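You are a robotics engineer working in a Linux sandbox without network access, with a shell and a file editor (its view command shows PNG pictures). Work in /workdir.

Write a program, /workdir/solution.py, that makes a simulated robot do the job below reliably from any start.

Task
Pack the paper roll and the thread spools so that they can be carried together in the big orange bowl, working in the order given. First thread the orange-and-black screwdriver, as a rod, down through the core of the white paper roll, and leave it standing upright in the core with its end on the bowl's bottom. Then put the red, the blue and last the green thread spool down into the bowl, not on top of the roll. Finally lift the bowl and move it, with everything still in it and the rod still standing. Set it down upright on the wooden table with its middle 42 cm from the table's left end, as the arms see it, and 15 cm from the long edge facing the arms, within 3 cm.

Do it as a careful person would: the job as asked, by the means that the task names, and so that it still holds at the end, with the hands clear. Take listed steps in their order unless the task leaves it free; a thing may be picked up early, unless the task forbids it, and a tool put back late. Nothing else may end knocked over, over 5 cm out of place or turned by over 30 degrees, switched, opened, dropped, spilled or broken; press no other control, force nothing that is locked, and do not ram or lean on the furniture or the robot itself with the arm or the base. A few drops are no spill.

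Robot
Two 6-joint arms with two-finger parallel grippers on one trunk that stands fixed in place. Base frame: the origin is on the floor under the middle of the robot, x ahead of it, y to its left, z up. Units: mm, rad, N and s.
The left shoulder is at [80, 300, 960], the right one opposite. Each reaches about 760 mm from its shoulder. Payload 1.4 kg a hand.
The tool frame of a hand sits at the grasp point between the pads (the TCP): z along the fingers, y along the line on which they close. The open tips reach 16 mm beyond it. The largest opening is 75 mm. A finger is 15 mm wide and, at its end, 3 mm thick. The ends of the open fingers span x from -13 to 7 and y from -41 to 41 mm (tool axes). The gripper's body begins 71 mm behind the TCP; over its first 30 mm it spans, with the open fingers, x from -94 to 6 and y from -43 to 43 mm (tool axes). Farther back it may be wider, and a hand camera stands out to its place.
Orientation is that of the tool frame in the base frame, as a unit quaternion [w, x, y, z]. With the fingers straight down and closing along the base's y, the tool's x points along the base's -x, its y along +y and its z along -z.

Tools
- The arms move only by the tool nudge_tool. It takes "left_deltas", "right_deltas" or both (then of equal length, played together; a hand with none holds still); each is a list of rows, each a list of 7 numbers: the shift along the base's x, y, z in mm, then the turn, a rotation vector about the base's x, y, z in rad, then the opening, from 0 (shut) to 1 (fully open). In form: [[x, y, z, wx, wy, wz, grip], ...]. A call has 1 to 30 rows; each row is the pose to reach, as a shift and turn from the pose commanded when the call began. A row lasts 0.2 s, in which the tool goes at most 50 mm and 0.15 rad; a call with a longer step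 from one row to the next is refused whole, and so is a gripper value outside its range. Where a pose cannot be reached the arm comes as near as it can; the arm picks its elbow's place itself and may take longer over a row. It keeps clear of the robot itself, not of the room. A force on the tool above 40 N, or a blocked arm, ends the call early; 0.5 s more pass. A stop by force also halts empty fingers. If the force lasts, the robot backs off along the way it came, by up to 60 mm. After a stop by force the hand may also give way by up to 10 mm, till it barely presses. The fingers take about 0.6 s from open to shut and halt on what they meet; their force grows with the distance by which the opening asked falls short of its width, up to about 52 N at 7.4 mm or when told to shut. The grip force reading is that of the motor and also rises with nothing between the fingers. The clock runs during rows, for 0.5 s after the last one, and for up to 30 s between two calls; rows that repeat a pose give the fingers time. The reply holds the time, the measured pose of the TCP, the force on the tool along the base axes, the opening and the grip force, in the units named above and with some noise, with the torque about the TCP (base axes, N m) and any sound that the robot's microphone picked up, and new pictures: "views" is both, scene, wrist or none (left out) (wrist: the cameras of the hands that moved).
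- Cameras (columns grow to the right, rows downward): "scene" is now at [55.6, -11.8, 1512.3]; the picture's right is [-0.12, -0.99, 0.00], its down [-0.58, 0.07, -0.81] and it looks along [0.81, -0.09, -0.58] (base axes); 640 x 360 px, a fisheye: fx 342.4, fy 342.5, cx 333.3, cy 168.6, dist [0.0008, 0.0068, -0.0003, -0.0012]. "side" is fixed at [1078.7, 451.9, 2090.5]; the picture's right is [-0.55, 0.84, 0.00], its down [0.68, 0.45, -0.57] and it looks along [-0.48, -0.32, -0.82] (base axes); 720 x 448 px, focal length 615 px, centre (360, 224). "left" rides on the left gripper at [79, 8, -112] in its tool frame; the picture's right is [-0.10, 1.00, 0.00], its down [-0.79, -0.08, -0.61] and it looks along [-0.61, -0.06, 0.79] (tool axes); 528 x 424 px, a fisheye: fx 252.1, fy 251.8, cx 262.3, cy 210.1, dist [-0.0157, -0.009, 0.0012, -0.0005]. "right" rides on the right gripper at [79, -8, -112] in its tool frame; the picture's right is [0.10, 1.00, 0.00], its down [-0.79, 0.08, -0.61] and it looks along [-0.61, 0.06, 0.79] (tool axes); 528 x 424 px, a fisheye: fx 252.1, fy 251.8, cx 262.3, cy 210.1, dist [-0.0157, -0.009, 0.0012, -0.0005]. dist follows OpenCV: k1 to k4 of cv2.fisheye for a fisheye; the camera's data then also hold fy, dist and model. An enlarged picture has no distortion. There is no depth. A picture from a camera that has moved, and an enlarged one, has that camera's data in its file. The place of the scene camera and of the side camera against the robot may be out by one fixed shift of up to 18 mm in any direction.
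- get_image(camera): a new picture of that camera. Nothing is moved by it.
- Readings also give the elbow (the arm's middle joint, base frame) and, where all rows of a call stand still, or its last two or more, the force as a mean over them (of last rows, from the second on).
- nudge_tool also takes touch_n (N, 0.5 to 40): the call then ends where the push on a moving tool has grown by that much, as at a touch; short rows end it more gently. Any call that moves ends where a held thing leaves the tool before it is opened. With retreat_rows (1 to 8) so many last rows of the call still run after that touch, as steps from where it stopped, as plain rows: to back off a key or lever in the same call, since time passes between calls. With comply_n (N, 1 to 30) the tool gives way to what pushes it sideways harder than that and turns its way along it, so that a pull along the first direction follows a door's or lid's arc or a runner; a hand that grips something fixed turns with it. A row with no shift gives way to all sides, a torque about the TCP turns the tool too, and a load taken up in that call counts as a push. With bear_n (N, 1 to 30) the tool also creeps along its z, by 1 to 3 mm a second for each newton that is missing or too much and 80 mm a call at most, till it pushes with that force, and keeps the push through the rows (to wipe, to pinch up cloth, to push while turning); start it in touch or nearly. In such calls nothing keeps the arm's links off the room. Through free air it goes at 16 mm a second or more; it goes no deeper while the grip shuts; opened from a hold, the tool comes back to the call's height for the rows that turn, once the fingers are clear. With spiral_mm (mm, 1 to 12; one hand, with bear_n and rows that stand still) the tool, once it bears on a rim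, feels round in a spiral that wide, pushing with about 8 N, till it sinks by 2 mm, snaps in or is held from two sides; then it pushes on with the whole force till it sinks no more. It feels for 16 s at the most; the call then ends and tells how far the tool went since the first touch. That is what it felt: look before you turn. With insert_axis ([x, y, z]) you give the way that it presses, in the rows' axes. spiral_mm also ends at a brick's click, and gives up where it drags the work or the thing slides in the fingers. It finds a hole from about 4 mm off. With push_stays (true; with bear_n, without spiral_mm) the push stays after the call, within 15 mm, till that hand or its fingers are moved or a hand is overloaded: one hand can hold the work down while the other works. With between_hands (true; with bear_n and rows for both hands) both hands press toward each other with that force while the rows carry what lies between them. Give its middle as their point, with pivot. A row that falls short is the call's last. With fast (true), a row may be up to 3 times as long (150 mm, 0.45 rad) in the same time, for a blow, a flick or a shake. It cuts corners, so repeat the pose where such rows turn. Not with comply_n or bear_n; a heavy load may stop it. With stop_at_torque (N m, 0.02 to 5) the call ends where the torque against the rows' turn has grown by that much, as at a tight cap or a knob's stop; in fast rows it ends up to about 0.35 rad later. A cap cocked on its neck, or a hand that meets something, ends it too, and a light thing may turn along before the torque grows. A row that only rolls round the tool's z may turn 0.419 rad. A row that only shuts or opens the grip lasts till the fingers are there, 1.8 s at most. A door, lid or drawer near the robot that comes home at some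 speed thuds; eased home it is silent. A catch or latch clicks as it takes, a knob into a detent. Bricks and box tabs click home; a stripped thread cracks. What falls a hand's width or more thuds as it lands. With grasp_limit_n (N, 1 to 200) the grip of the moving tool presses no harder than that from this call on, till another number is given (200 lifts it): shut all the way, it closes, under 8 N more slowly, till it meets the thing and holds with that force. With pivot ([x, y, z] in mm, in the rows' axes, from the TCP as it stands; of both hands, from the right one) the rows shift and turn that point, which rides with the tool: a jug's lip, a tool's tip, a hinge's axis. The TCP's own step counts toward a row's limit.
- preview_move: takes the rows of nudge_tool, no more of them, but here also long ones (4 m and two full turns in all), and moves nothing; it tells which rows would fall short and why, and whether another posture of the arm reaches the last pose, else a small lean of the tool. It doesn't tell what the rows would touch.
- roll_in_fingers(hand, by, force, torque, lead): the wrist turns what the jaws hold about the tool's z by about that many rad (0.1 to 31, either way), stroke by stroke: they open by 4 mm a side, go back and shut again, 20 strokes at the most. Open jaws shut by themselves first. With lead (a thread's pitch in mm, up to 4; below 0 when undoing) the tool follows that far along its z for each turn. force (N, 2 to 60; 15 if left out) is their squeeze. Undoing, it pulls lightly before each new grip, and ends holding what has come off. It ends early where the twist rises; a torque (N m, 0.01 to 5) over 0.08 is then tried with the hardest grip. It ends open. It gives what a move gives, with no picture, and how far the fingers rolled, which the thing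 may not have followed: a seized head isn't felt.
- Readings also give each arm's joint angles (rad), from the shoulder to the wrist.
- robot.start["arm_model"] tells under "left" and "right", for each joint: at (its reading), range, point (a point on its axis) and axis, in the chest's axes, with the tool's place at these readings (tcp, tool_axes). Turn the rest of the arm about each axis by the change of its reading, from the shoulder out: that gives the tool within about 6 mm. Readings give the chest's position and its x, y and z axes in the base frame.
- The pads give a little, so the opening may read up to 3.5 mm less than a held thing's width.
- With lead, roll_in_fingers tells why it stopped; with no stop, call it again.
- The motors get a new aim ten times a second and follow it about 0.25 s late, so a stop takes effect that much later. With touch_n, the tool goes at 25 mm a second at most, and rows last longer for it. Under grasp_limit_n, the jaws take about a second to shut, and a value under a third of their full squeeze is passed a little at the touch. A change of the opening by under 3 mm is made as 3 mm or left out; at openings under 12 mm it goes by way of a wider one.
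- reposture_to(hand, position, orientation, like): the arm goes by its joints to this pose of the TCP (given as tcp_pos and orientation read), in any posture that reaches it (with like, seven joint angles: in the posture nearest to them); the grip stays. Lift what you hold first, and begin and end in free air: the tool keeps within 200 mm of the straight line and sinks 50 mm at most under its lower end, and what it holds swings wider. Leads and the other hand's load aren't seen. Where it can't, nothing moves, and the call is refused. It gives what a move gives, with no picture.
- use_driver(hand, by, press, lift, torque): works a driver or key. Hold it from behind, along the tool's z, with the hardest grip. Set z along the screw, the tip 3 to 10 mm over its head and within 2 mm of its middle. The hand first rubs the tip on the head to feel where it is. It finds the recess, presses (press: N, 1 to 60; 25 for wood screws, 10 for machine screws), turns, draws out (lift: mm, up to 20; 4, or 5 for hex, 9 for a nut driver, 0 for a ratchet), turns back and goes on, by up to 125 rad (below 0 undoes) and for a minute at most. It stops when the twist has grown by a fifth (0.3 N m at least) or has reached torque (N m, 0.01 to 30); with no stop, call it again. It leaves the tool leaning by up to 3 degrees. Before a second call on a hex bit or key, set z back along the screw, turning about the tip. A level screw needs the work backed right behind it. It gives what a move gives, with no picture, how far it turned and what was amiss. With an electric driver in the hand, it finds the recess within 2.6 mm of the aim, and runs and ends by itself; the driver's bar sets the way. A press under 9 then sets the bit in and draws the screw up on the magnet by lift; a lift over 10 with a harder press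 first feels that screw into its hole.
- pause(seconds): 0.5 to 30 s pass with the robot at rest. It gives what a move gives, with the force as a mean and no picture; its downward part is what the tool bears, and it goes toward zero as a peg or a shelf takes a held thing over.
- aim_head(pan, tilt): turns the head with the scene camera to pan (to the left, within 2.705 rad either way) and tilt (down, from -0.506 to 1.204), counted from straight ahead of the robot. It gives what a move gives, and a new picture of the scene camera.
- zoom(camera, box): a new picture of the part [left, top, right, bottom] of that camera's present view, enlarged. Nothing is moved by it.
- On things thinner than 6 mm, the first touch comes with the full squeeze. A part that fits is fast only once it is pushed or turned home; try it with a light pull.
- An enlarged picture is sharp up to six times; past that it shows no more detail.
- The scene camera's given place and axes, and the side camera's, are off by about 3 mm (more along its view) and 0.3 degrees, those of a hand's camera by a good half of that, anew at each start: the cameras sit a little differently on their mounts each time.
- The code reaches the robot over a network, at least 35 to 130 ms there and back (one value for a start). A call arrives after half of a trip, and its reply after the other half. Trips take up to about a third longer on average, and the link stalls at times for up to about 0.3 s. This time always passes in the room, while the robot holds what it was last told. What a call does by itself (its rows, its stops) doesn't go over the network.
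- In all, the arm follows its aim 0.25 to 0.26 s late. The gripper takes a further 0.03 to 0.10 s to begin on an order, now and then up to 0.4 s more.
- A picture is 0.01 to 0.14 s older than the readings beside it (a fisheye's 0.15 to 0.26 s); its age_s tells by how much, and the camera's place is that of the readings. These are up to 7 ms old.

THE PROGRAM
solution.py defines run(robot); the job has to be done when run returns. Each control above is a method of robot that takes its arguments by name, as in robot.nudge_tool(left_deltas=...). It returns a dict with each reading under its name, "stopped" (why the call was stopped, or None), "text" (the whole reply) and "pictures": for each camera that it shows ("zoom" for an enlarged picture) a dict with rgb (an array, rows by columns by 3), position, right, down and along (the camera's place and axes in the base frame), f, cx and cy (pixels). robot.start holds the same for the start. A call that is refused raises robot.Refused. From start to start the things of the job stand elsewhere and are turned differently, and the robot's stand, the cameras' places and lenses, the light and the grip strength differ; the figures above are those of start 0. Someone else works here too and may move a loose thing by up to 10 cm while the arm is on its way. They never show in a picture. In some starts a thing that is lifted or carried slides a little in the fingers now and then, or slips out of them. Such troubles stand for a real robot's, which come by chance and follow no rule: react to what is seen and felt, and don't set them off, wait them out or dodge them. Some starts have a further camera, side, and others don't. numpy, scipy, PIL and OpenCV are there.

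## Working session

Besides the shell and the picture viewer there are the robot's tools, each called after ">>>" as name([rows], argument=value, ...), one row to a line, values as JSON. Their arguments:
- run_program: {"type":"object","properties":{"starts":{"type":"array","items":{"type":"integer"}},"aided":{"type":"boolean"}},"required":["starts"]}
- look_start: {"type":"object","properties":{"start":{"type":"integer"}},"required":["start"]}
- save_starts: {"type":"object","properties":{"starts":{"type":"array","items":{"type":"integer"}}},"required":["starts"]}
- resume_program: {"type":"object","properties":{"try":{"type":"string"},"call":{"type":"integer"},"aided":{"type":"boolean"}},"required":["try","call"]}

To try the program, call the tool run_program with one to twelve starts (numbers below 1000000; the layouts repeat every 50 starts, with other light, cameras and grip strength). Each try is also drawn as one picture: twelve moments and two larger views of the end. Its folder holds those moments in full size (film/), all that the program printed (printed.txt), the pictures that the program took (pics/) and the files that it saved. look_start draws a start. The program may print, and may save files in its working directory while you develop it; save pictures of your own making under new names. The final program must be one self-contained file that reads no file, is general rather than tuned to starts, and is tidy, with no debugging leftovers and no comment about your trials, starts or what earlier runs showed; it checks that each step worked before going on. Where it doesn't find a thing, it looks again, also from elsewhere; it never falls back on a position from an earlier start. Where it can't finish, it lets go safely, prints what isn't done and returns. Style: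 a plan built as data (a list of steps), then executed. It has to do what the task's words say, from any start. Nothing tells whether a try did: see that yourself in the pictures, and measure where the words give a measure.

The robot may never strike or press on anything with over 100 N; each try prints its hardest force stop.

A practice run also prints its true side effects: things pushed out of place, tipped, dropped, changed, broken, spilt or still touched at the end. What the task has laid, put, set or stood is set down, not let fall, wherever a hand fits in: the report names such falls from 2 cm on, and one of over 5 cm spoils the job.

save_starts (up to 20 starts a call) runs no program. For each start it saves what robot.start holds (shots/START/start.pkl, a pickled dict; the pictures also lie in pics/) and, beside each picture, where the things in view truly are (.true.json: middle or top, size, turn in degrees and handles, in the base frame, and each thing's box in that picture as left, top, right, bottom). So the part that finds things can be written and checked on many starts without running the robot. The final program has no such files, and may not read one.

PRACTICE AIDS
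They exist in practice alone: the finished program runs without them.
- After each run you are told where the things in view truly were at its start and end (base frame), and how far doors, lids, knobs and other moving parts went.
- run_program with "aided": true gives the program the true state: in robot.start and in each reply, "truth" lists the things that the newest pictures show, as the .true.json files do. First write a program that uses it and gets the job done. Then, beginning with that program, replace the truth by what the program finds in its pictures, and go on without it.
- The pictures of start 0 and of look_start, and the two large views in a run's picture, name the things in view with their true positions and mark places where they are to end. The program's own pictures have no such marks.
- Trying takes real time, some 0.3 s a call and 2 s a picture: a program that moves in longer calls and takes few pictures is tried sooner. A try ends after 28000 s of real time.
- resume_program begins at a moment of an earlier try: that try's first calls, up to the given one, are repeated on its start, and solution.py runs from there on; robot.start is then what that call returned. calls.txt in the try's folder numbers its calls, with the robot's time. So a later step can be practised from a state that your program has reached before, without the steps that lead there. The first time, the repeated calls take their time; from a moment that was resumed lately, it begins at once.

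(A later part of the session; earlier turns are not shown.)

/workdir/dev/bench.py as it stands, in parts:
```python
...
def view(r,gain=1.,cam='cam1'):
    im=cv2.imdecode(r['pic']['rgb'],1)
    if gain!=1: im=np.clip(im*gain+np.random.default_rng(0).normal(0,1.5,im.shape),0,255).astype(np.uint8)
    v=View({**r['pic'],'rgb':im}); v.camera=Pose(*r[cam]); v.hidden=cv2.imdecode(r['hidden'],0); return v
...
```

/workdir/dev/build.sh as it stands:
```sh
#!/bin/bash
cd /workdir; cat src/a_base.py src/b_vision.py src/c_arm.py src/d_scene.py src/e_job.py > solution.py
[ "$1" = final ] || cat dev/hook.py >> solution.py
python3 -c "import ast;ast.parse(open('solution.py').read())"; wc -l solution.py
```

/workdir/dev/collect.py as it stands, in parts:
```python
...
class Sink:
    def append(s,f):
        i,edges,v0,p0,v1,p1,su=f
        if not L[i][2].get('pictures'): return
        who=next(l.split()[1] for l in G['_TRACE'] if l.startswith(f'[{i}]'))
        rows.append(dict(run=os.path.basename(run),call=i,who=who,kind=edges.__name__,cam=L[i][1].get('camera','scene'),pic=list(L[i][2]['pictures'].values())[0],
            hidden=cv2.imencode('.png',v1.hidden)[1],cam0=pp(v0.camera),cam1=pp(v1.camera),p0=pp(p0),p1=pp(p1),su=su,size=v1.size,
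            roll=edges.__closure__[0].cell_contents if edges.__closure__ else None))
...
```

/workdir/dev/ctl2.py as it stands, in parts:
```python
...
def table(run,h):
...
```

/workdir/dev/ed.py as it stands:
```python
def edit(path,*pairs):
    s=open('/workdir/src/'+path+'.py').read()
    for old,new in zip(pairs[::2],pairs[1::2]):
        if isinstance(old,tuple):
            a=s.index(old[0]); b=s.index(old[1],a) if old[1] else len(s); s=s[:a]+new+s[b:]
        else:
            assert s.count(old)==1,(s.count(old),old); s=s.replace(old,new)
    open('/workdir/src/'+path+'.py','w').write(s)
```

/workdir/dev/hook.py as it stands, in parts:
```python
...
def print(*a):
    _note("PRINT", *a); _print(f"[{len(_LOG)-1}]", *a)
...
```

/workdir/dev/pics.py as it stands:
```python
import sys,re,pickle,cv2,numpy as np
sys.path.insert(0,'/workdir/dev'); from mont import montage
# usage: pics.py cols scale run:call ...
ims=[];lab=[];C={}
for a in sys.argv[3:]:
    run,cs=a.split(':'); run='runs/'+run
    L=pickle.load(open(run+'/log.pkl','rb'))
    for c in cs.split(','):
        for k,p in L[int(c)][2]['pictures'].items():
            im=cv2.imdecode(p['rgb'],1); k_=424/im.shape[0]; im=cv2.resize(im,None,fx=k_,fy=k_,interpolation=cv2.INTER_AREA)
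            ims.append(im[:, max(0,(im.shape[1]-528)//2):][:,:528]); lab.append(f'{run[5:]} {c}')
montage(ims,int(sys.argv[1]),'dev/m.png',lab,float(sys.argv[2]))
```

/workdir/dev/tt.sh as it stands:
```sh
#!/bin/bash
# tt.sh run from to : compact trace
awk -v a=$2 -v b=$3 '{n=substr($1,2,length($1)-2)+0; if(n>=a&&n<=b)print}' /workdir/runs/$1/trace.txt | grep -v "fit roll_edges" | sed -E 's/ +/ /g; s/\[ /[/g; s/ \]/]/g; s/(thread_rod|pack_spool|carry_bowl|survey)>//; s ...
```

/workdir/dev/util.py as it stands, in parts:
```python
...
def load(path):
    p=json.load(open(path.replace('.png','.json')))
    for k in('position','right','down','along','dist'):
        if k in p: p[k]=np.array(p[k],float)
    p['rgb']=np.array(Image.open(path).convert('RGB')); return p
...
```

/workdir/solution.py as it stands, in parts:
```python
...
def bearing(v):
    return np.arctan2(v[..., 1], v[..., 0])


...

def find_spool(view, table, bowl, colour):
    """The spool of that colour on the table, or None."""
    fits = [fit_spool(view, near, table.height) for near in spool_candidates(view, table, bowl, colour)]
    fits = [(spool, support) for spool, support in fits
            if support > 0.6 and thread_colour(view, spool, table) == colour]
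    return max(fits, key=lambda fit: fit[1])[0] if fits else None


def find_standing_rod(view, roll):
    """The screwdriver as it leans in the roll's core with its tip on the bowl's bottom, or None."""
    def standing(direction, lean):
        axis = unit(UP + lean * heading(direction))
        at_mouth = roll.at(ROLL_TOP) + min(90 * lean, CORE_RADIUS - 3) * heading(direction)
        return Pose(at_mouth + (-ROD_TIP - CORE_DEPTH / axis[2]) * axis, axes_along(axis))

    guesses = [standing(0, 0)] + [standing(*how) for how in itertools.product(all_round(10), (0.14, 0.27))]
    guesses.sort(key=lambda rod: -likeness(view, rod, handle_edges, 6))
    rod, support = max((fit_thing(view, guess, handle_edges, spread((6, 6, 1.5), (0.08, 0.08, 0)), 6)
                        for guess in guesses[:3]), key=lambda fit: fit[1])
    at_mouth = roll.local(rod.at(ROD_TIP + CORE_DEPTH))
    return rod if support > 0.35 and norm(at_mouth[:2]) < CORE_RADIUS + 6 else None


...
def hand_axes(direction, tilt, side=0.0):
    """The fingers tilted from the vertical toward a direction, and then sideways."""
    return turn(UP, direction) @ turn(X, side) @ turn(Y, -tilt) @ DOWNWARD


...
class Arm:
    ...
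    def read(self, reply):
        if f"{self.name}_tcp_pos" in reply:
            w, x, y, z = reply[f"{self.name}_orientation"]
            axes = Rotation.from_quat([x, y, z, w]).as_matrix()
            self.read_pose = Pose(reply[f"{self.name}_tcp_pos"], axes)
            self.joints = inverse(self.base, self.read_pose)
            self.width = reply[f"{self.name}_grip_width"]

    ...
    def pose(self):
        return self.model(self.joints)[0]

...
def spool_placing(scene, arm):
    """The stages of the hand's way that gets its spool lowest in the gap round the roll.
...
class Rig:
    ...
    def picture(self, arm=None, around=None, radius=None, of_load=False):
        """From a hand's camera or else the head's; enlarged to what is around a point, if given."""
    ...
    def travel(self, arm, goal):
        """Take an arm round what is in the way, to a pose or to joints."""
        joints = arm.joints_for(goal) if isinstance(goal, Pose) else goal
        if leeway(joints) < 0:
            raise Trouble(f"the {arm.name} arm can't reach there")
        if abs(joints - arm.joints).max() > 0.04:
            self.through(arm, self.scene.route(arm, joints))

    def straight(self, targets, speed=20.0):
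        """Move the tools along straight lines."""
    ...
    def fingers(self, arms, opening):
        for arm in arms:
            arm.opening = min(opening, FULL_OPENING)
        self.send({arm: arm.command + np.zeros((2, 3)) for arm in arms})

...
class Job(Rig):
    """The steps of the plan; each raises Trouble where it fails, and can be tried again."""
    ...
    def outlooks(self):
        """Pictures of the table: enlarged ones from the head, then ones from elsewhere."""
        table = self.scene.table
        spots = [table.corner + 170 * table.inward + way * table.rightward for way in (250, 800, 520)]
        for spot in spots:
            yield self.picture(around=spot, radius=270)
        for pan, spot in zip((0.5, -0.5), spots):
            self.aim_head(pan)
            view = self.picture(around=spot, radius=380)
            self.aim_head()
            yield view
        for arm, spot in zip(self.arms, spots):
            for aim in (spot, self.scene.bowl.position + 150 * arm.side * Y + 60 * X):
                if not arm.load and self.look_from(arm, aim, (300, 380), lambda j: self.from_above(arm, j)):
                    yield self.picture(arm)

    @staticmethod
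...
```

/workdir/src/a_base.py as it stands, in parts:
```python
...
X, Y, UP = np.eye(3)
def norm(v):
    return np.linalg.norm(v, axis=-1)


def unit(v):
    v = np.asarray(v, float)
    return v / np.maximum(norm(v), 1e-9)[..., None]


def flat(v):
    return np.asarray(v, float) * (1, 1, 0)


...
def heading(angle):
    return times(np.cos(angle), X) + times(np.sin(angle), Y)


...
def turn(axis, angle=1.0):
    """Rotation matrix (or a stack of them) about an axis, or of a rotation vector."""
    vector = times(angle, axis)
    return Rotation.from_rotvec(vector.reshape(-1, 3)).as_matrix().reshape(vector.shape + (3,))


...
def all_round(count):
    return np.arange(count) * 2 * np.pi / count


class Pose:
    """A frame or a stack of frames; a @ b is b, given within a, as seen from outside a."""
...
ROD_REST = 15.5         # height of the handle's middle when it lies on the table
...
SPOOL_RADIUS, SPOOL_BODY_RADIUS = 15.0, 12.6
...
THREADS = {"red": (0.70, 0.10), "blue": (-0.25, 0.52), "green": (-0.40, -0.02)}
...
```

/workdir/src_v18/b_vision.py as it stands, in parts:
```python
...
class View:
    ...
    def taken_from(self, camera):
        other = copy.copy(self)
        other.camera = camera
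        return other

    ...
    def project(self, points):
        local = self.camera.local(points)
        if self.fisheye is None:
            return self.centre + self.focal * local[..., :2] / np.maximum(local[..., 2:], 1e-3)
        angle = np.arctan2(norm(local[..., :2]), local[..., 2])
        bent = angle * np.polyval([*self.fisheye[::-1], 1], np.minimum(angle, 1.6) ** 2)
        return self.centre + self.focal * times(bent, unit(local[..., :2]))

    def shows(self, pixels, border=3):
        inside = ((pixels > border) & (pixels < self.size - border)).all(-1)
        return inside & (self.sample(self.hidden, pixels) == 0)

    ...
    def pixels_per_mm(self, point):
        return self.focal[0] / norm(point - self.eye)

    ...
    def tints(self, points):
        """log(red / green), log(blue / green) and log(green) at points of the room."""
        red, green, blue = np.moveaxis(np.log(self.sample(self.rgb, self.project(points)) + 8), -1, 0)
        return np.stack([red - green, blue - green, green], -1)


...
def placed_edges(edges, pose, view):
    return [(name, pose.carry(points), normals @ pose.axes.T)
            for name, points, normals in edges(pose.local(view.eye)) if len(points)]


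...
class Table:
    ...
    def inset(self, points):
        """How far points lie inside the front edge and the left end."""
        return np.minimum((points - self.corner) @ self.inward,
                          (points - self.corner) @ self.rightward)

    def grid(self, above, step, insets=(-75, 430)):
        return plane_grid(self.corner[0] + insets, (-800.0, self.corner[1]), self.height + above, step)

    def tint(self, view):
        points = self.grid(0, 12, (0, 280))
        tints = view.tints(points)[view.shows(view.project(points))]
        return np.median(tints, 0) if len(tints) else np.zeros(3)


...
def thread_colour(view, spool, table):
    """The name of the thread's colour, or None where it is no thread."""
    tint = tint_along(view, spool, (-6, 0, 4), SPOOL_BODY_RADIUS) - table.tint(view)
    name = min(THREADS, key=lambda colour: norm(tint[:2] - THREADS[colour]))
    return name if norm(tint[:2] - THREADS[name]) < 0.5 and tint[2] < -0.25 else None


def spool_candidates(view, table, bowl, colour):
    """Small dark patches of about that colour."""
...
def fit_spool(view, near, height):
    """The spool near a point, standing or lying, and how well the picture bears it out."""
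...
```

View /workdir/dev/m.png

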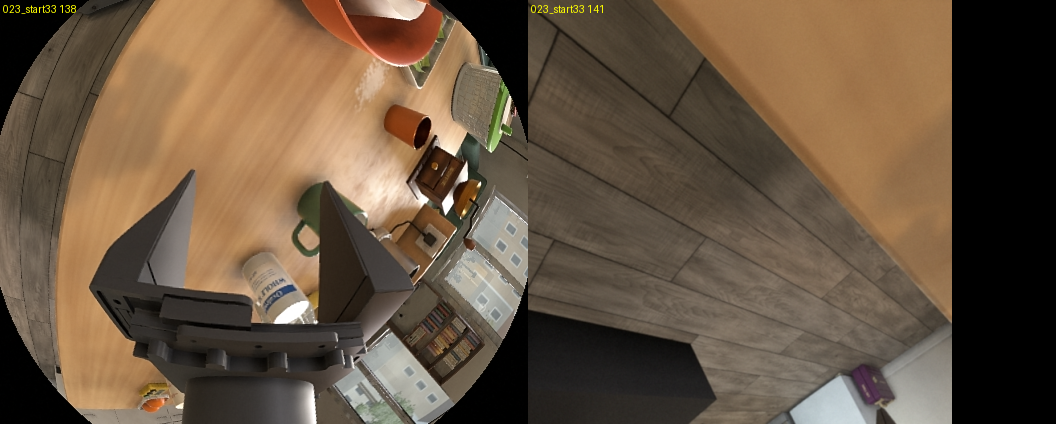

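```bash
cd /workdir; OMP_NUM_THREADS=1 timeout 200 python3 - <<'E'
import pickle,cv2,numpy as np,glob
for run in ['023_start33','017_start28','017_start21','017_start35','018_start30']:
    L=pickle.load(open(f'runs/{run}/log.pkl','rb')); n=0; out=[]
    for i,(name,kw,r) in enumerate(L):
        for k,p in (r.get('pictures') or {}).items():
            im=cv2.imdecode(p['rgb'],1); z=(im.max(-1)==0)
            zz=cv2.morphologyEx(z.astype(np.uint8),cv2.MORPH_OPEN,np.ones((5,5)))
            out.append((kw.get('camera',k)[0]+k[0],round(z.mean(),3),round(zz.mean(),3),int(im[:12,:12].max())))
    print(run,out[:4],sorted(set(o for o in out if o[0][1]=='z' and o[1]>0))[-6:])
E
```

```text
023_start33 [('ll', np.float64(0.043), np.float64(0.0), 6), ('rr', np.float64(0.057), np.float64(0.002), 1), ('ss', np.float64(0.0), np.float64(0.0), 229), ('sz', np.float64(0.0), np.float64(0.0), 210)] []
017_start28 [('ss', np.float64(0.0), np.float64(0.0), 207), ('rr', np.float64(0.043), np.float64(0.0), 4), ('ll', np.float64(0.042), np.float64(0.0), 4), ('ss', np.float64(0.0), np.float64(0.0), 182)] []
017_start21 [('ss', np.float64(0.0), np.float64(0.0), 111), ('rr', np.float64(0.046), np.float64(0.0), 4), ('ll', np.float64(0.044), np.float64(0.0), 4), ('ss', np.float64(0.0), np.float64(0.0), 138)] [('sz', np.float64(0.001), np.float64(0.0), 61), ('sz', np.float64(0.001), np.float64(0.0), 63)]
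017_start35 [('ss', np.float64(0.0), np.float64(0.0), 88), ('rr', np.float64(0.055), np.float64(0.003), 3), ('ll', np.float64(0.042), np.float64(0.0), 4), ('ss', np.float64(0.0), np.float64(0.0), 239)] []
018_start30 [('ss', np.float64(0.0), np.float64(0.0), 128), ('rr', np.float64(0.042), np.float64(0.0), 4), ('ll', np.float64(0.04), np.float64(0.0), 5), ('ss', np.float64(0.0), np.float64(0.0), 88)] [('sz', np.float64(0.001), np.float64(0.0), 55), ('sz', np.float64(0.001), np.float64(0.0), 56), ('sz', np.float64(0.001), np.float64(0.0), 57), ('sz', np.float64(0.001), np.float64(0.0), 59)]
```

```bash
cd /workdir; python3 - <<'E'
import sys; sys.path.insert(0,'dev')
from ed import edit
edit('b_vision',
"""        self.hidden = np.zeros(self.size[::-1], np.uint8)
        self.maps = {}
        self.rgb = cv2.GaussianBlur(picture["rgb"].astype(np.float32), (0, 0), 0.7)
""", """        self.rgb = cv2.GaussianBlur(picture["rgb"].astype(np.float32), (0, 0), 0.7)
        self.hidden = black_corners(self.rgb)
        self.maps = {}
""",
'''class View:
''', '''def black_corners(rgb):
    """A mask of what lies outside a round lens's picture."""
    patches = ndimage.label(rgb.max(-1) < 6)[0]
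    at_corners = patches[[0, 0, -1, -1], [0, -1, 0, -1]]
    return cv2.dilate(np.isin(patches, at_corners[at_corners > 0]).astype(np.uint8), np.ones((9, 9)))


class View:
''',
"    def grid(self, above, step, insets=(-75, 430)):", "    def grid(self, above, step, insets):",
"    grid = table.grid(ROD_REST, step)", "    grid = table.grid(ROD_REST, step, (-75, 430))",
"    grid = table.grid(SPOOL_RADIUS + 3, 3.0)", "    grid = table.grid(SPOOL_RADIUS + 3, 3.0, (-10, 430))",
"""    fits = [(spool, support) for spool, support in fits
            if support > 0.6 and thread_colour(view, spool, table) == colour]
""", """    fits = [(spool, support) for spool, support in fits if support > 0.6
            and table.inset(spool.position) > -5 and thread_colour(view, spool, table) == colour]
""")
E
cat > dev/hook_drop.py <<'E'

_pig = Job.put_in_gap; _dropped = set()
def _put_in_gap(self, arm):
    c = arm.load
    if c not in _dropped:
        _dropped.add(c)
        if c == "blue":
            self.travel(arm, spool_placing(self.scene, arm)[0])
        else:
            self.straight({arm: Pose(arm.pose.position - 35 * UP, turn(arm.pose.axes[:, 1], 0.0) @ turn(unit(flat(arm.pose.axis)), 0.8 if c == "red" else -0.8) @ arm.pose.axes)})
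        self.fingers([arm], 70); self.straight({arm: arm.pose + 50 * UP}); self.fingers([arm], 0)
    return _pig(self, arm)
Job.put_in_gap = _put_in_gap
E
dev/build.sh; cat dev/hook_drop.py >> solution.py; OMP_NUM_THREADS=1 timeout 200 python3 - <<'E'
import pickle,cv2
exec(open('src/a_base.py').read()+open('src/b_vision.py').read())
L=pickle.load(open('runs/023_start33/log.pkl','rb'))
for i in (138,141,134,60,57):
    for k,p in L[i][2]['pictures'].items():
        v=View({**p,'rgb':cv2.imdecode(p['rgb'],1)}); print(i,k,v.hidden.mean().round(3))
E
```

```text
2021 solution.py
138 right 0.102
141 zoom 0.0
134 left 0.099
60 zoom 0.0
57 zoom 0.0
```

>>> resume_program(try="018_start33", call=81)

```text
start 33: the program ran to its end; ended at 610 s after 260 calls; force stops 0; side effects: thread blue was dropped, not set down; blue thread spool was let fall 9 cm into its place; picture: runs/024_start33/film.png
truly, at the start (base frame, mm): cross screwdriver middle [494.0, -391.0, 915.0], turned -82.0 degrees; mixbowl top [500.0, -91.0, 907.0], turned 90.0 degrees; red thread spool middle [569.0, 287.0, 922.0], turned -54.0 degrees; plastic bowl middle [500.0, -91.0, 951.0], turned 90.0 degrees; blue thread spool middle [423.0, 160.0, 922.0], turned -147.0 degrees; green thread spool middle [418.0, 85.0, 922.0], turned 175.0 degrees; table edge top [485.0, -450.0, 900.0], turned 90.0 degrees; water jug middle [718.0, 320.0, 980.0], turned -95.0 degrees; lettuce leaf middle [700.0, 149.0, 915.0], turned 94.0 degrees; toilet roll middle [500.0, -91.0, 956.0], turned 90.0 degrees; whole milk bottle middle [690.0, -521.0, 994.0], turned -90.0 degrees
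truly, at the end (base frame, mm): cross screwdriver middle [516.0, 76.0, 1007.0], turned 153.0 degrees; mixbowl top [503.0, 83.0, 907.0], turned 87.0 degrees; red thread spool middle [457.0, 130.0, 951.0], turned -72.0 degrees; plastic bowl middle [503.0, 83.0, 951.0], turned 87.0 degrees; blue thread spool middle [438.0, 97.0, 952.0], turned -58.0 degrees; green thread spool middle [495.0, 149.0, 954.0], turned -167.0 degrees; table edge top [485.0, -450.0, 900.0], turned 90.0 degrees; lid middle [690.0, -521.0, 1083.0], turned -90.0 degrees
[72] put the red spool into the bowl: it is not in the left hand
[118] put the blue spool into the bowl: the left arm can't reach there
[144] put the blue spool into the bowl: the blue spool can't be taken where it is
[190] put the green spool into the bowl: the left arm can't reach there
[258] Done.
```

```bash
cd /workdir; dev/tt.sh 024_start33 72 98 130 | grep -v "fit edges\|handle_edges" | cut -c1-130; dev/tt.sh 024_start33 138 145 130; OMP_NUM_THREADS=1 timeout 100 python3 dev/pics.py 3 0.8 024_start33:$(grep -E "^\[(7[0-9]|8[0-9])\] .*take zoom" runs/024_start33/trace.txt | sed 's/\[\([0-9]*\)\].*/\1/' | paste -sd,),138,140,142,144
```

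```text
[72] put_in_gap>travel l:17 p[445.9 -29.1 1068.1] F[-3.6 4.2 -3.3] w0.0 
[72] PRINT put the red spool into the bowl: it is not in the left hand
[73] recover>fingers l:2 p[445.6 -29.5 1068.2] F[-5. 4.4 -4.4] w36.0 
[74] recover>travel l:30 p[245.6 533.2 1059.1] F[2.6 1.9 2.6] w36.0 
[75] look_around>find_bowl>bowl_near zoom scene 
[76] look_around>rod_stands zoom scene 
[77] look_around>outlooks zoom scene 
[78] take>travel l:19 p[571.9 303.3 996.3] F[-0.3 0.1 0.8] w55.9 
[79] take zoom left 
[79] fit spool_edges 0.77 moved [2.7 -1.7 1.4] at [573.5 308.6 926.]
[80] take>descend l:6 p[580.5 307.9 969.7] F[0.2 -0.5 1.7] w55.9 miss [2.6 0.9 2.6] 
[81] take zoom left 
[81] fit spool_edges 0.77 moved [-0.6 2.4 -0.1] at [573.2 310.1 926.]
[82] take>descend l:4 p[577. 309.6 953.8] F[1.8 -0.4 0.7] w55.9 miss [0. 0.3 1.] 
[83] take>descend l:3 p[576.3 309.1 941.1] F[1.6 0.1 1.7] w55.9 miss [-0.6 -0.2 -1.6] 
[84] take>descend l:2 p[575.9 309.2 935.4] F[-1. 0. 2.1] w55.9 miss [-1. -0.1 -1.3] 
[85] take>fingers l:2 p[576. 309.2 935.4] F[-0.8 -0.4 1.9] w28.6 
[86] take l:6 p[575.1 308.9 987.4] F[-4. -1. -3.2] w28.6 miss [-1.2 -0.3 -8.2] 
[87] put_in_gap>travel l:18 p[439.4 -35. 1069.2] F[-5.5 3.6 -5.] w28.6 
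[88] put_in_gap>sight_bowl>sees_bowl get_image left 
[89] put_in_gap zoom left 
[89] fit spool_edges 1.00 moved [1.5 -0.1 -0.4] at [432.4 -44.7 1060.4]
[89] fit spool_edges 0.84 moved [2.8 0.4 -1.6] at [427.6 -39.7 1064.]
[90] put_in_gap>travel l:3 p[445.1 -27.3 1057.2] F[5.4 -5.6 3.] w28.6 
[91] put_in_gap>descend l:4 p[440.7 -29. 1043.4] F[0.6 0.2 1.9] w28.6 miss [-2.3 -0.6 6.] 
[92] put_in_gap>descend l:6 p[443.6 -28.6 1016.2] F[3.1 -3.5 2.3] w28.6 miss [0.9 -0.3 0.6] 
[93] put_in_gap>descend l:4 p[444.7 -28.7 993.4] F[4.8 -4.4 2.6] w28.6 miss [1. 0.5 -4.7] 
[94] put_in_gap>descend l:3 p[445.8 -31.7 987.7] F[3. -3. 1.4] w28.6 miss [-0.9 0. 3.] 
[95] put_in_gap>descend l:3 p[448.9 -32.6 977.5] F[3.2 -3.6 3.8] w28.6 miss [0.2 0.9 1.7] 
[96] put_in_gap>descend l:2 p[447.6 -34.1 974.7] F[-3. 2.3 -0.7] w28.6 miss [-1.1 -0.7 -1.3] 
[97] put_in_gap>fingers l:2 p[448. -34.5 975.5] F[-2.9 2.7 -1.5] w36.6 
[98] put_in_gap l:8 p[444.6 -28.9 1011.5] F[-1.4 0.7 -2.7] w36.6 miss [1.9 -0.6 -4.1] 
[138] look_around>outlooks>aim_head aim_head 
[139] look_around>outlooks>look_from>travel l:15 p[467.2 304.4 1054.9] F[-5. -1.3 -3.] w75.0 
[140] look_around>outlooks get_image left 
[141] look_around>outlooks>look_from>travel l:9 p[509.2 120.6 1053.5] F[-2.2 0.4 -0.5] w75.0 
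[142] look_around>outlooks get_image left 
[143] look_around>outlooks>look_from>travel r:14 p[459.1 -344.9 1059.3] F[-4. 0.7 -2.] w74.8 
[144] look_around>outlooks get_image right 
[144] PRINT put the blue spool into the bowl: the blue spool can't be taken where it is
[145] recover>travel l:24 p[245.1 532.4 1058.7] F[3.2 2.3 2.3] w75.0 
```

View /workdir/dev/m.png

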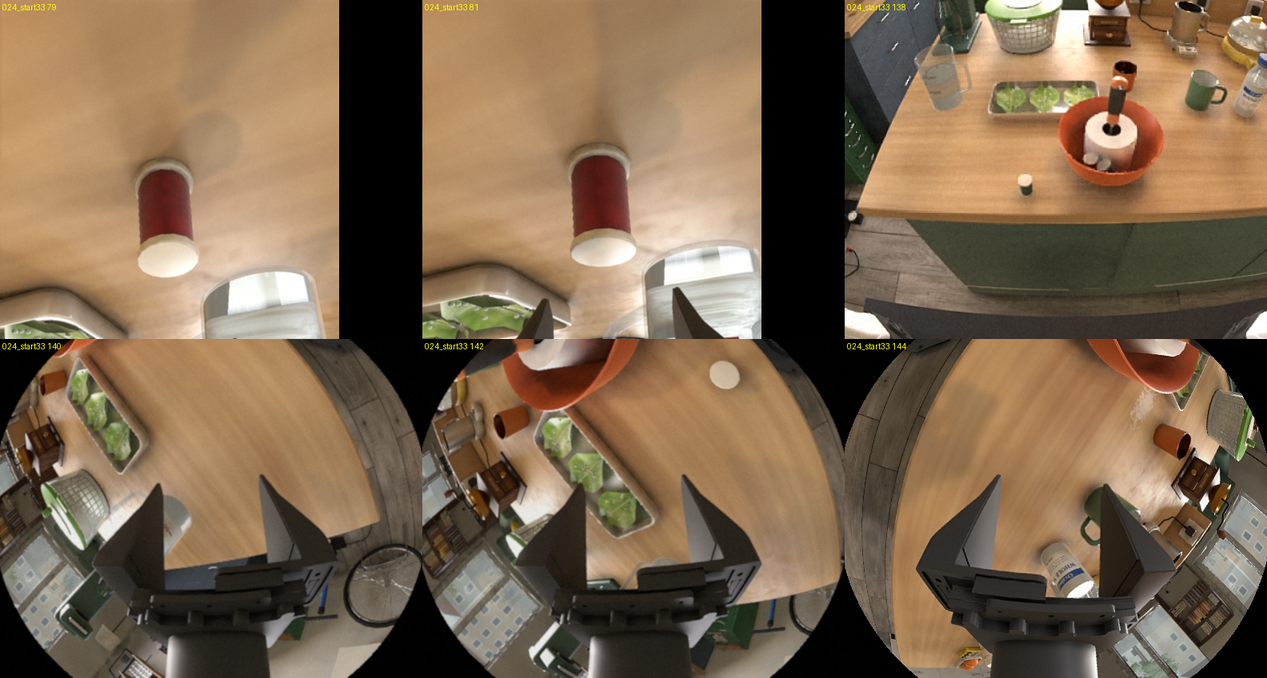

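```bash
cd /workdir; cat dev/replay.py; cat dev/collect.py | head -40
```

```text
import sys,pickle,cv2,numpy as np,io,contextlib,types
sys.path.insert(0,'/workdir/dev'); from mont import montage
def unpack(r):
    r=dict(r)
    if r.get('pictures'): r['pictures']={k:{**p,'rgb':cv2.imdecode(p['rgb'],1)} for k,p in r['pictures'].items()}
    return r
class End(BaseException): pass
class Fake:
    class Refused(Exception): pass
    def __init__(s,L,stop=None): s.L=L; s.i=0; s.start=unpack(L[0][2]); s.stop=stop
    def __getattr__(s,name):
        def f(**kw):
            s.i+=1
            if s.i>=len(s.L) or s.L[s.i][0]!=name or (s.stop and s.i>s.stop): raise End()
            if 'refused' in s.L[s.i][2]: raise Fake.Refused(s.L[s.i][2]['refused'])
            return unpack(s.L[s.i][2])
        return f
def replay(run,src=None,stop=None):
    L=pickle.load(open(run+'/log.pkl','rb')); M=types.ModuleType('sol'); sys.modules['sol']=M; G=M.__dict__
    exec(compile(open(src or run+'/solution.py').read(),'sol','exec'),G); G['_KEEP']=True
    init=G['Job'].__init__
    def keep(self,r): init(self,r); G['JOB']=self
    G['Job'].__init__=keep
    try:
        with contextlib.redirect_stdout(io.StringIO()): G['run'](Fake(L,stop))
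    except End: pass
    return G,L
def overlay(G,fit,size=420,crop=True):
    i,edges,v0,p0,v1,p1,su=fit
    im=(255*(np.clip(v1.rgb,0,255)/255)**0.7).astype(np.uint8)
    if getattr(v1,'hidden',None) is not None: im[v1.hidden>0]=im[v1.hidden>0]*0.7+np.array([0,0,70])
    P=[np.concatenate([v.project(e[1]) for e in G['placed_edges'](edges,p,v)]) for v,p in((v0,p0),(v1,p1))]
    o=np.zeros(2); side=max(im.shape[:2])
    if crop:
        A=np.clip(np.concatenate(P),0,v1.size); c=(A.min(0)+A.max(0))/2; side=min((A.max(0)-A.min(0)).max()*1.25+30,side); o=c-side/2
    k=size/side; im=cv2.warpAffine(im,np.array([[k,0,-o[0]*k+(k-1)/2],[0,k,-o[1]*k+(k-1)/2]]),(size,size))
    for pts,col in zip(P,((255,0,255),(0,255,0))):
        for p in pts: cv2.circle(im,tuple(np.clip((p-o)*k,-9,9999).astype(int)),1,col,-1)
    return im
if __name__=='__main__':
    ids=[int(a) for a in sys.argv[2:]]; G,L=replay(sys.argv[1],stop=max(ids)+1)
    F=[f for f in G['_FITS'] if f[0] in ids and f[1].__name__!='roll_edges']
    montage([overlay(G,f) for f in F],3,'dev/m.png',[f'{f[0]} {f[6]:.2f}' for f in F])
# collect every edge fit of a logged run: picture, camera, prior and result
import sys,pickle,cv2,numpy as np,os,types,io,contextlib
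sys.path.insert(0,'/workdir/dev'); import replay as R
def pp(p): return (np.array(p.position),np.array(p.axes))
run=sys.argv[1]; out='dev/fits/'+os.path.basename(run)+'.pkl'
if os.path.exists(out): sys.exit()
L=pickle.load(open(run+'/log.pkl','rb')); M=types.ModuleType('sol'); sys.modules['sol']=M; G=M.__dict__
exec(compile(open(run+'/solution.py').read(),'sol','exec'),G); G['_KEEP']=True
rows=[]
class Sink:
    def append(s,f):
        i,edges,v0,p0,v1,p1,su=f
        if not L[i][2].get('pictures'): return
        who=next(l.split()[1] for l in G['_TRACE'] if l.startswith(f'[{i}]'))
        rows.append(dict(run=os.path.basename(run),call=i,who=who,kind=edges.__name__,cam=L[i][1].get('camera','scene'),pic=list(L[i][2]['pictures'].values())[0],
            hidden=cv2.imencode('.png',v1.hidden)[1],cam0=pp(v0.camera),cam1=pp(v1.camera),p0=pp(p0),p1=pp(p1),su=su,size=v1.size,
            roll=edges.__closure__[0].cell_contents if edges.__closure__ else None))
G['_FITS']=Sink()
class Rec(G['_Rec']):
    def __getattr__(s,name):
        def f(**kw):
            r=getattr(s.robot,name)(**kw); G['_LOG'].append(None)
            import traceback
            G['_note']('>'.join(fr.name for fr in traceback.extract_stack() if fr.name in G['Job'].__dict__) or '-'); return r
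        return f
G['_Rec']=Rec
try:
    with contextlib.redirect_stdout(io.StringIO()): G['run'](R.Fake(L))
except R.End: pass
pickle.dump(rows,open(out,'wb')); print(run,len(L),len(rows),max(r['call'] for r in rows),flush=True)
```

```bash
cd /workdir; ls dev/fits | wc -l; cat > dev/b6.py <<'E'
import sys,pickle,glob,json,re,time
exec(open('src/a_base.py').read()+open('src/b_vision.py').read())
part=int(sys.argv[1]); out=[]; t0=time.time()
for f in sorted(glob.glob('dev/fits/*.pkl'))[::-1][part::2]:
    if time.time()-t0>400: break
    s=int(re.search(r'start(\d+)',f).group(1))
    T={t['name']:t for g in glob.glob(f'shots/{s}/pics/*.true.json') for t in json.load(open(g))['things']}
    if not all(c+' thread spool' in T for c in THREADS) or 'table edge' not in T: continue
    rows=[r for r in pickle.load(open(f,'rb')) if 'calibrate' in r['who'] and r['cam']!='scene' and r['su']>0.5]
    for r in rows:
        v=View({**r['pic'],'rgb':cv2.imdecode(r['pic']['rgb'],1)}).taken_from(Pose(*r['cam1'])); v.hidden|=cv2.imdecode(r['hidden'],0)
        bowl=Pose(*r['p1']); off=bowl.position-(flat(T['plastic bowl']['centre'])+900*UP); e=T['table edge']['top']
        table=Table(np.array([e[0]-125,e[1]+950,900.])+off,X,-Y); wood=table.tint(v)
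        for c in THREADS:
            true=np.array(T[c+' thread spool']['centre'])+off
            for near in spool_candidates(v,table,bowl,c):
                sp,su=fit_spool(v,near,table.height)
                if su>0.6 and table.inset(sp.position)>-5 and thread_colour(v,sp,table)==c:
                    ring=flat(sp.position)+table.height*UP+42*heading(all_round(24)); t=v.tints(ring)-wood
                    pts=np.concatenate([e_[1] for e_ in placed_edges(spool_edges,sp,v)])
                    out.append((s,r['call'],c,norm(sp.position-true)<25,round(su,2),round(float(np.mean(norm(t[:,:2])<0.17)),2),round(float(v.shows(v.project(pts)).mean()),2),round(float(v.pixels_per_mm(sp.position)),2),round(float(sp.lean),1),(sp.position-off)[:2].round()))
pickle.dump(out,open(f'dev/b6_{part}.pkl','wb'))
E
for p in 0 1; do OMP_NUM_THREADS=1 timeout 520 python3 dev/b6.py $p & done; wait; python3 - <<'E'
import pickle,numpy as np
o=sum((pickle.load(open(f'/workdir/dev/b6_{p}.pkl','rb')) for p in(0,1)),[])
t=[x for x in o if x[3]]; f=[x for x in o if not x[3]]
print(len(t),len(f))
for k,n in((4,'su'),(5,'wood'),(6,'shown'),(7,'ppm')): print(n,np.percentile([x[k] for x in t],[0,5,25,50,100]))
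for x in f[:40]: print(*x)
E
```

```text
23
0 0Traceback (most recent call last):
  File "<stdin>", line 5, in <module>
    return _quantile_unchecked(
        a, q, axis, out, overwrite_input, method, keepdims, weights)
    return _ureduce(a,
                    func=_quantile_ureduce_func,
    ...<5 lines>...
                    overwrite_input=overwrite_input,
                    method=method)
    r = func(a, **kwargs)
    result = _quantile(arr,
                       quantiles=q,
    ...<2 lines>...
                       out=out,
                       weights=wgt)
    slices_having_nans = np.isnan(arr[-1, ...])
                                  ~~~^^^^^^^^^
IndexError: index -1 is out of bounds for axis 0 with size 0
```

```bash
cd /workdir; ls dev/fits; python3 - <<'E'
import pickle,collections,glob
f=sorted(glob.glob('dev/fits/*.pkl'))[-1]
r=pickle.load(open(f,'rb')); print(collections.Counter((x['who'],x['cam'],x['kind']) for x in r))
E
```

```text
012_start10.pkl
012_start11.pkl
012_start12.pkl
012_start13.pkl
012_start8.pkl
012_start9.pkl
013_start13.pkl
013_start14.pkl
013_start15.pkl
013_start16.pkl
013_start17.pkl
013_start18.pkl
013_start19.pkl
014_start20.pkl
014_start21.pkl
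014_start22.pkl
014_start23.pkl
014_start24.pkl
014_start25.pkl
014_start26.pkl
014_start27.pkl
014_start28.pkl
014_start29.pkl
Counter({('perform>attempt>pack_spool>look_around>outlooks', 'scene', 'spool_edges'): 52, ('perform>attempt>thread_rod>take_rod>look_around>outlooks', 'scene', 'spool_edges'): 44, ('perform>attempt>survey>look_around>outlooks', 'scene', 'spool_edges'): 22, ('perform>attempt>pack_spool>look_around>rod_stands', 'scene', 'handle_edges'): 9, ('perform>attempt>pack_spool>spool_lies_in_bowl', 'left', 'caps_edges'): 9, ('perform>attempt>pack_spool>look_around>find_bowl>bowl_near', 'scene', 'edges'): 6, ('perform>attempt>pack_spool>take', 'left', 'spool_edges'): 6, ('perform>attempt>pack_spool>put_in_gap', 'left', 'spool_edges'): 6, ('perform>attempt>carry_bowl>look_around>rod_stands', 'scene', 'handle_edges'): 6, ('perform>attempt>survey>sight_bowl', 'left', 'edges'): 4, ('perform>attempt>survey>sight_bowl', 'right', 'edges'): 4, ('perform>attempt>thread_rod>take_rod>look_around>find_bowl>bowl_near', 'scene', 'edges'): 4, ('perform>attempt>thread_rod>take_rod>take', 'right', 'rod_edges'): 4, ('perform>attempt>thread_rod>insert_rod', 'left', 'rod_edges'): 4, ('perform>attempt>pack_spool>spool_lies_in_bowl>sight_bowl', 'left', 'edges'): 4, ('perform>attempt>carry_bowl>look_around>find_bowl>bowl_near', 'scene', 'edges'): 4, ('perform>attempt>thread_rod>check_rod>rod_stands', 'scene', 'handle_edges'): 3, ('perform>attempt>pack_spool>look_around>find_bowl>bowl_near', 'scene', 'roll_edges'): 3, ('perform>attempt>pack_spool>put_in_gap>sight_bowl', 'left', 'edges'): 3, ('perform>attempt>carry_bowl>check_rod>rod_stands', 'scene', 'handle_edges'): 3, ('perform>attempt>survey>find_bowl>bowl_near', 'scene', 'edges'): 2, ('perform>attempt>survey>look_around>find_bowl>bowl_near',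 'scene', 'edges'): 2, ('perform>attempt>thread_rod>take_rod>look_around>find_bowl>bowl_near', 'scene', 'roll_edges'): 2, ('perform>attempt>thread_rod>take_rod>look_around>outlooks', 'scene', 'rod_edges'): 2, ('perform>attempt>thread_rod>find_bowl>bowl_near', 'scene', 'edges'): 2, ('perform>attempt>carry_bowl>look_around>find_bowl>bowl_near', 'scene', 'roll_edges'): 2, ('perform>attempt>carry_bowl>move_bowl', 'scene', 'edges'): 2, ('perform>attempt>survey>find_bowl', 'scene', 'edges'): 1, ('perform>attempt>survey>find_bowl>bowl_near', 'scene', 'roll_edges'): 1, ('perform>attempt>survey>look_around>find_bowl>bowl_near', 'scene', 'roll_edges'): 1, ('perform>attempt>survey>look_around>outlooks', 'scene', 'rod_edges'): 1, ('perform>attempt>thread_rod>insert_rod>face_rod>sight_bowl', 'left', 'edges'): 1, ('perform>attempt>thread_rod>find_bowl>bowl_near', 'scene', 'roll_edges'): 1, ('perform>attempt>carry_bowl>take_bowl>sight_bowl', 'left', 'edges'): 1, ('perform>attempt>carry_bowl>take_bowl>sight_bowl', 'right', 'edges'): 1, ('perform>attempt>carry_bowl>lift_bowl>move_bowl', 'scene', 'edges'): 1})
```

```bash
cd /workdir; sed -i "s/'calibrate' in r\['who'\]/'survey>sight_bowl' in r['who']/" dev/b6.py; for p in 0 1; do OMP_NUM_THREADS=1 timeout 520 python3 dev/b6.py $p & done; wait; cat > dev/b6s.py <<'E'
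import pickle,numpy as np
o=sum((pickle.load(open(f'/workdir/dev/b6_{p}.pkl','rb')) for p in(0,1)),[])
t=[x for x in o if x[3]]; f=[x for x in o if not x[3]]
print(len(t),len(f))
for k,n in((4,'su'),(5,'wood'),(6,'shown'),(7,'ppm')): print(n,np.percentile([x[k] for x in t],[0,5,25,50,100]))
for x in f[:40]: print(*x)
E
python3 dev/b6s.py
```

```text
361 117
su [0.6  0.73 0.85 0.96 1.  ]
wood [0.   0.25 0.54 0.75 1.  ]
shown [0.27 0.46 0.98 1.   1.  ]
ppm [0.31 0.35 0.44 0.52 1.85]
29 28 blue False 0.61 0.62 0.69 0.62 1.6 [ 402. -337.]
27 12 blue False 0.6 0.67 1.0 0.51 0.0 [ 465. -273.]
27 12 blue False 0.71 0.92 1.0 0.26 1.6 [ 739. -679.]
27 16 blue False 0.81 0.71 1.0 0.49 1.6 [ 482. -271.]
27 18 green False 0.67 0.62 0.92 0.26 1.6 [ 764. -670.]
27 22 green False 0.65 0.42 1.0 0.33 0.0 [482. 485.]
25 24 green False 0.78 0.25 0.35 0.34 0.0 [320. 547.]
23 16 green False 0.67 0.54 1.0 0.5 0.0 [808.  91.]
23 18 green False 0.91 0.92 0.75 0.26 1.6 [ 759. -675.]
23 22 green False 0.64 0.54 0.88 0.58 1.6 [ 621. -345.]
21 12 blue False 0.6 0.62 1.0 0.55 0.0 [ 430. -263.]
21 16 green False 0.67 0.04 1.0 0.53 1.6 [752.  68.]
21 16 green False 0.6 0.12 1.0 0.54 1.6 [742.  72.]
21 22 blue False 0.62 0.46 1.0 0.32 1.6 [400. 500.]
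21 22 green False 0.6 0.62 1.0 0.34 1.6 [358. 446.]
21 26 green False 0.64 0.75 0.46 0.5 1.6 [ 673. -342.]
19 12 green False 0.6 0.33 1.0 0.49 1.6 [746. 208.]
19 12 green False 0.67 0.42 1.0 0.28 1.6 [ 840. -545.]
19 12 green False 0.71 0.0 1.0 0.42 1.6 [813. -29.]
19 14 green False 0.68 0.0 0.4 0.38 1.6 [803. 220.]
19 16 blue False 0.65 0.46 1.0 0.45 1.6 [ 515. -306.]
19 28 green False 0.65 0.04 1.0 0.43 1.6 [807. -31.]
19 28 green False 0.6 0.04 1.0 0.39 1.6 [807. 201.]
17 12 blue False 0.71 0.71 1.0 0.44 1.6 [ 445. -409.]
17 12 green False 0.6 0.29 1.0 0.55 1.6 [679.  40.]
17 14 green False 0.65 0.67 1.0 0.43 0.0 [ 627. -411.]
17 22 green False 0.62 0.75 1.0 0.44 1.6 [ 685. -436.]
17 26 green False 0.65 0.38 1.0 0.42 1.6 [743. 131.]
15 12 green False 0.67 0.0 1.0 0.45 1.6 [756. -69.]
15 14 green False 0.74 0.0 0.46 0.4 1.6 [750. 123.]
15 16 green False 0.62 0.5 1.0 0.53 1.6 [742.  40.]
13 14 green False 0.65 0.75 1.0 0.42 1.6 [ 693. -359.]
13 16 green False 0.69 0.67 1.0 0.35 1.6 [ 574. -488.]
13 18 blue False 0.65 0.0 1.0 0.24 0.0 [ 849. -748.]
8 12 red False 0.65 0.67 1.0 0.43 1.6 [ 542. -290.]
8 12 red False 0.75 0.67 1.0 0.25 0.0 [ 727. -720.]
8 16 red False 0.69 0.92 1.0 0.43 1.6 [ 543. -281.]
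8 16 blue False 0.69 0.38 1.0 0.42 1.6 [ 583. -281.]
8 19 red False 0.65 0.75 1.0 0.42 1.6 [ 549. -293.]
8 19 blue False 0.69 0.33 1.0 0.42 1.6 [ 574. -292.]
```

```bash
cd /workdir; python3 - <<'E'
s=open('dev/b6.py').read()
s=s.replace("""    rows=[r for r in pickle.load(open(f,'rb')) if 'survey>sight_bowl' in r['who'] and r['cam']!='scene' and r['su']>0.5]
""","""    R=pickle.load(open(f,'rb')); rows=list({r['call']:r for r in R if 'outlooks' in r['who'] and r['cam']=='scene'}.values())
    B=[r for r in R if 'survey>look_around>find_bowl' in r['who'] and r['kind']=='edges'][-1]
    rows=[r for r in rows if 'carry' not in r['who']]
""").replace("bowl=Pose(*r['p1'])","bowl=Pose(*B['p1'])")
open('dev/b7.py','w').write(s)
E
for p in 0 1; do OMP_NUM_THREADS=1 timeout 520 python3 dev/b7.py $p & done; wait; python3 dev/b6s.py
```

```text
366 38
su [0.71  0.755 0.81  0.9   0.98 ]
wood [0.5  0.67 0.88 0.88 0.96]
shown [1. 1. 1. 1. 1.]
ppm [0.86 0.89 0.97 1.02 1.17]
27 88 red False 0.96 0.88 1.0 0.97 0.0 [545. 257.]
25 8 blue False 0.83 0.75 0.38 0.64 1.6 [ 703. -727.]
25 30 blue False 0.89 0.75 0.38 0.64 1.6 [ 703. -728.]
25 51 blue False 0.83 0.75 0.38 0.64 1.6 [ 703. -728.]
21 56 green False 0.6 0.17 1.0 0.91 1.6 [665. 118.]
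19 10 green False 0.62 0.08 1.0 0.84 1.6 [806. -38.]
19 10 green False 0.62 0.08 1.0 0.85 1.6 [791. -77.]
19 31 green False 0.62 0.5 1.0 0.86 1.6 [711. 212.]
19 32 green False 0.6 0.08 1.0 0.85 1.6 [791. -77.]
19 39 green False 0.6 0.46 1.0 0.86 1.6 [711. 211.]
19 40 green False 0.6 0.08 1.0 0.84 1.6 [806. -38.]
19 40 green False 0.6 0.08 1.0 0.85 1.6 [791. -77.]
19 59 green False 0.6 0.08 1.0 0.84 1.6 [806. -38.]
19 90 green False 0.6 0.58 1.0 0.86 1.6 [711. 212.]
19 90 green False 0.6 0.29 1.0 0.87 1.6 [716. 151.]
15 32 blue False 0.6 0.71 1.0 0.61 1.6 [ 681. -775.]
15 141 blue False 0.62 0.25 0.67 0.87 1.6 [ 731. -145.]
8 10 green False 0.66 0.88 0.85 0.68 1.6 [ 731. -727.]
8 34 green False 0.61 0.88 0.85 0.68 1.6 [ 731. -727.]
8 54 green False 0.61 0.88 0.85 0.68 1.6 [ 731. -727.]
12 142 blue False 0.61 0.33 0.58 0.82 1.6 [763. 315.]
12 142 blue False 0.61 0.38 0.6 0.82 1.6 [763. 316.]
24 34 green False 0.6 0.5 1.0 0.97 1.6 [ 523. -347.]
24 114 blue False 0.62 0.5 1.0 0.89 1.6 [594. 404.]
22 84 red False 0.65 0.12 1.0 0.84 1.6 [763.  16.]
22 111 red False 0.62 0.12 1.0 0.84 1.6 [764.  16.]
22 139 red False 0.65 0.12 1.0 0.84 1.6 [764.  16.]
20 93 blue False 0.62 0.12 0.44 0.88 0.0 [ 731. -142.]
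20 121 blue False 0.62 0.08 0.44 0.88 0.0 [ 731. -142.]
20 149 blue False 0.64 0.12 0.56 0.88 1.6 [ 730. -147.]
18 10 green False 0.62 0.25 0.83 0.81 1.6 [754. -66.]
16 10 blue False 0.79 0.08 1.0 0.86 1.6 [848. -26.]
16 32 blue False 0.79 0.04 1.0 0.86 1.6 [848. -25.]
16 100 blue False 0.74 0.17 0.48 1.09 0.0 [497.  70.]
13 103 red False 0.79 0.75 1.0 1.02 0.0 [571. 187.]
13 159 green False 0.64 0.33 0.58 0.91 1.6 [487. 505.]
13 159 green False 0.6 0.42 1.0 0.83 1.6 [807. 178.]
13 179 green False 0.6 0.46 1.0 0.83 1.6 [807. 178.]
```

```bash
cd /workdir; python3 - <<'E'
import sys; sys.path.insert(0,'dev')
from ed import edit
edit('b_vision',
('def find_spool(view, table, bowl, colour):','def find_standing_rod'),
'''def on_bare_wood(view, table, spool):
    """Whether the table's top shows round the spool, as it doesn't round a part of a larger thing."""
    ring = flat(spool.position) + table.height * UP + 42 * heading(all_round(24))
    wooden = norm((view.tints(ring) - table.tint(view))[:, :2]) < 0.17
    return table.inset(spool.position) > -5 and np.mean(wooden & view.shows(view.project(ring))) > 0.35


def find_spool(view, table, bowl, colour):
    """The spool of that colour on the table, or None."""
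    fits = [fit_spool(view, near, table.height) for near in spool_candidates(view, table, bowl, colour)]
    for spool, support in sorted(fits, key=lambda fit: -fit[1]):
        if support > 0.65 and thread_colour(view, spool, table) == colour and on_bare_wood(view, table, spool):
            return spool
    return None


''')
edit('e_job', """                    yield self.picture(arm)
""", """                    yield self.picture(arm, aim, 220)
""")
E
cat > dev/hook_drop.py <<'E'

_pig = Job.put_in_gap; _dropped = set()
def _put_in_gap(self, arm):
    c = arm.load
    if c not in _dropped:
        _dropped.add(c)
        axes = turn(arm.pose.axes[:, 1], -1.15) @ arm.pose.axes
        if axes[2, 2] > -0.5: axes = turn(arm.pose.axes[:, 1], 1.15) @ arm.pose.axes
        spot = {"red": (470, 300), "blue": (440, 200), "green": (430, 100)}[c]
        az = bearing(np.r_[spot, 0] - arm.base)
        self.travel(arm, Pose(np.r_[spot, 1000], hand_axes(az, 0.3)))
        self.straight({arm: Pose(np.r_[spot, 945], hand_axes(az, -0.35 if c != "blue" else 0.0, 0.0 if c != "blue" else 1.0))})
        self.fingers([arm], 70); self.straight({arm: arm.pose + 50 * UP}); self.fingers([arm], 0)
    return _pig(self, arm)
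Job.put_in_gap = _put_in_gap
_ol = Job.outlooks
def _outlooks(self):
    for k, v in enumerate(_ol(self)):
        if k >= 5 or "green" not in _dropped or "green" in self.scene.packed: yield v
Job.outlooks = _outlooks
E
dev/build.sh; cat dev/hook_drop.py >> solution.py
```

```text
2029 solution.py
```

>>> resume_program(try="018_start33", call=81)

```text
start 33: the program ran to its end; ended at 614 s after 258 calls; force stops 0; side effects: none; picture: runs/025_start33/film.png
truly, at the start (base frame, mm): cross screwdriver middle [494.0, -391.0, 915.0], turned -82.0 degrees; mixbowl top [500.0, -91.0, 907.0], turned 90.0 degrees; red thread spool middle [569.0, 287.0, 922.0], turned -54.0 degrees; plastic bowl middle [500.0, -91.0, 951.0], turned 90.0 degrees; blue thread spool middle [423.0, 160.0, 922.0], turned -147.0 degrees; green thread spool middle [418.0, 85.0, 922.0], turned 175.0 degrees; table edge top [485.0, -450.0, 900.0], turned 90.0 degrees; water jug middle [718.0, 320.0, 980.0], turned -95.0 degrees; lettuce leaf middle [700.0, 149.0, 915.0], turned 94.0 degrees; toilet roll middle [500.0, -91.0, 956.0], turned 90.0 degrees; whole milk bottle middle [690.0, -521.0, 994.0], turned -90.0 degrees
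truly, at the end (base frame, mm): cross screwdriver middle [516.0, 74.0, 1007.0], turned 156.0 degrees; mixbowl top [503.0, 79.0, 907.0], turned 87.0 degrees; red thread spool middle [454.0, 124.0, 951.0], turned -71.0 degrees; plastic bowl middle [503.0, 79.0, 951.0], turned 87.0 degrees; blue thread spool middle [495.0, 145.0, 954.0], turned 134.0 degrees; green thread spool middle [436.0, 87.0, 954.0], turned -94.0 degrees; table edge top [485.0, -450.0, 900.0], turned 90.0 degrees; lid middle [690.0, -521.0, 1083.0], turned -90.0 degrees
[68] put the red spool into the bowl: the left arm can't reach there
[119] put the blue spool into the bowl: the left arm can't reach there
[134] put the blue spool into the bowl: it is no longer where it was
[179] put the green spool into the bowl: the left arm can't reach there
[256] Done.
```

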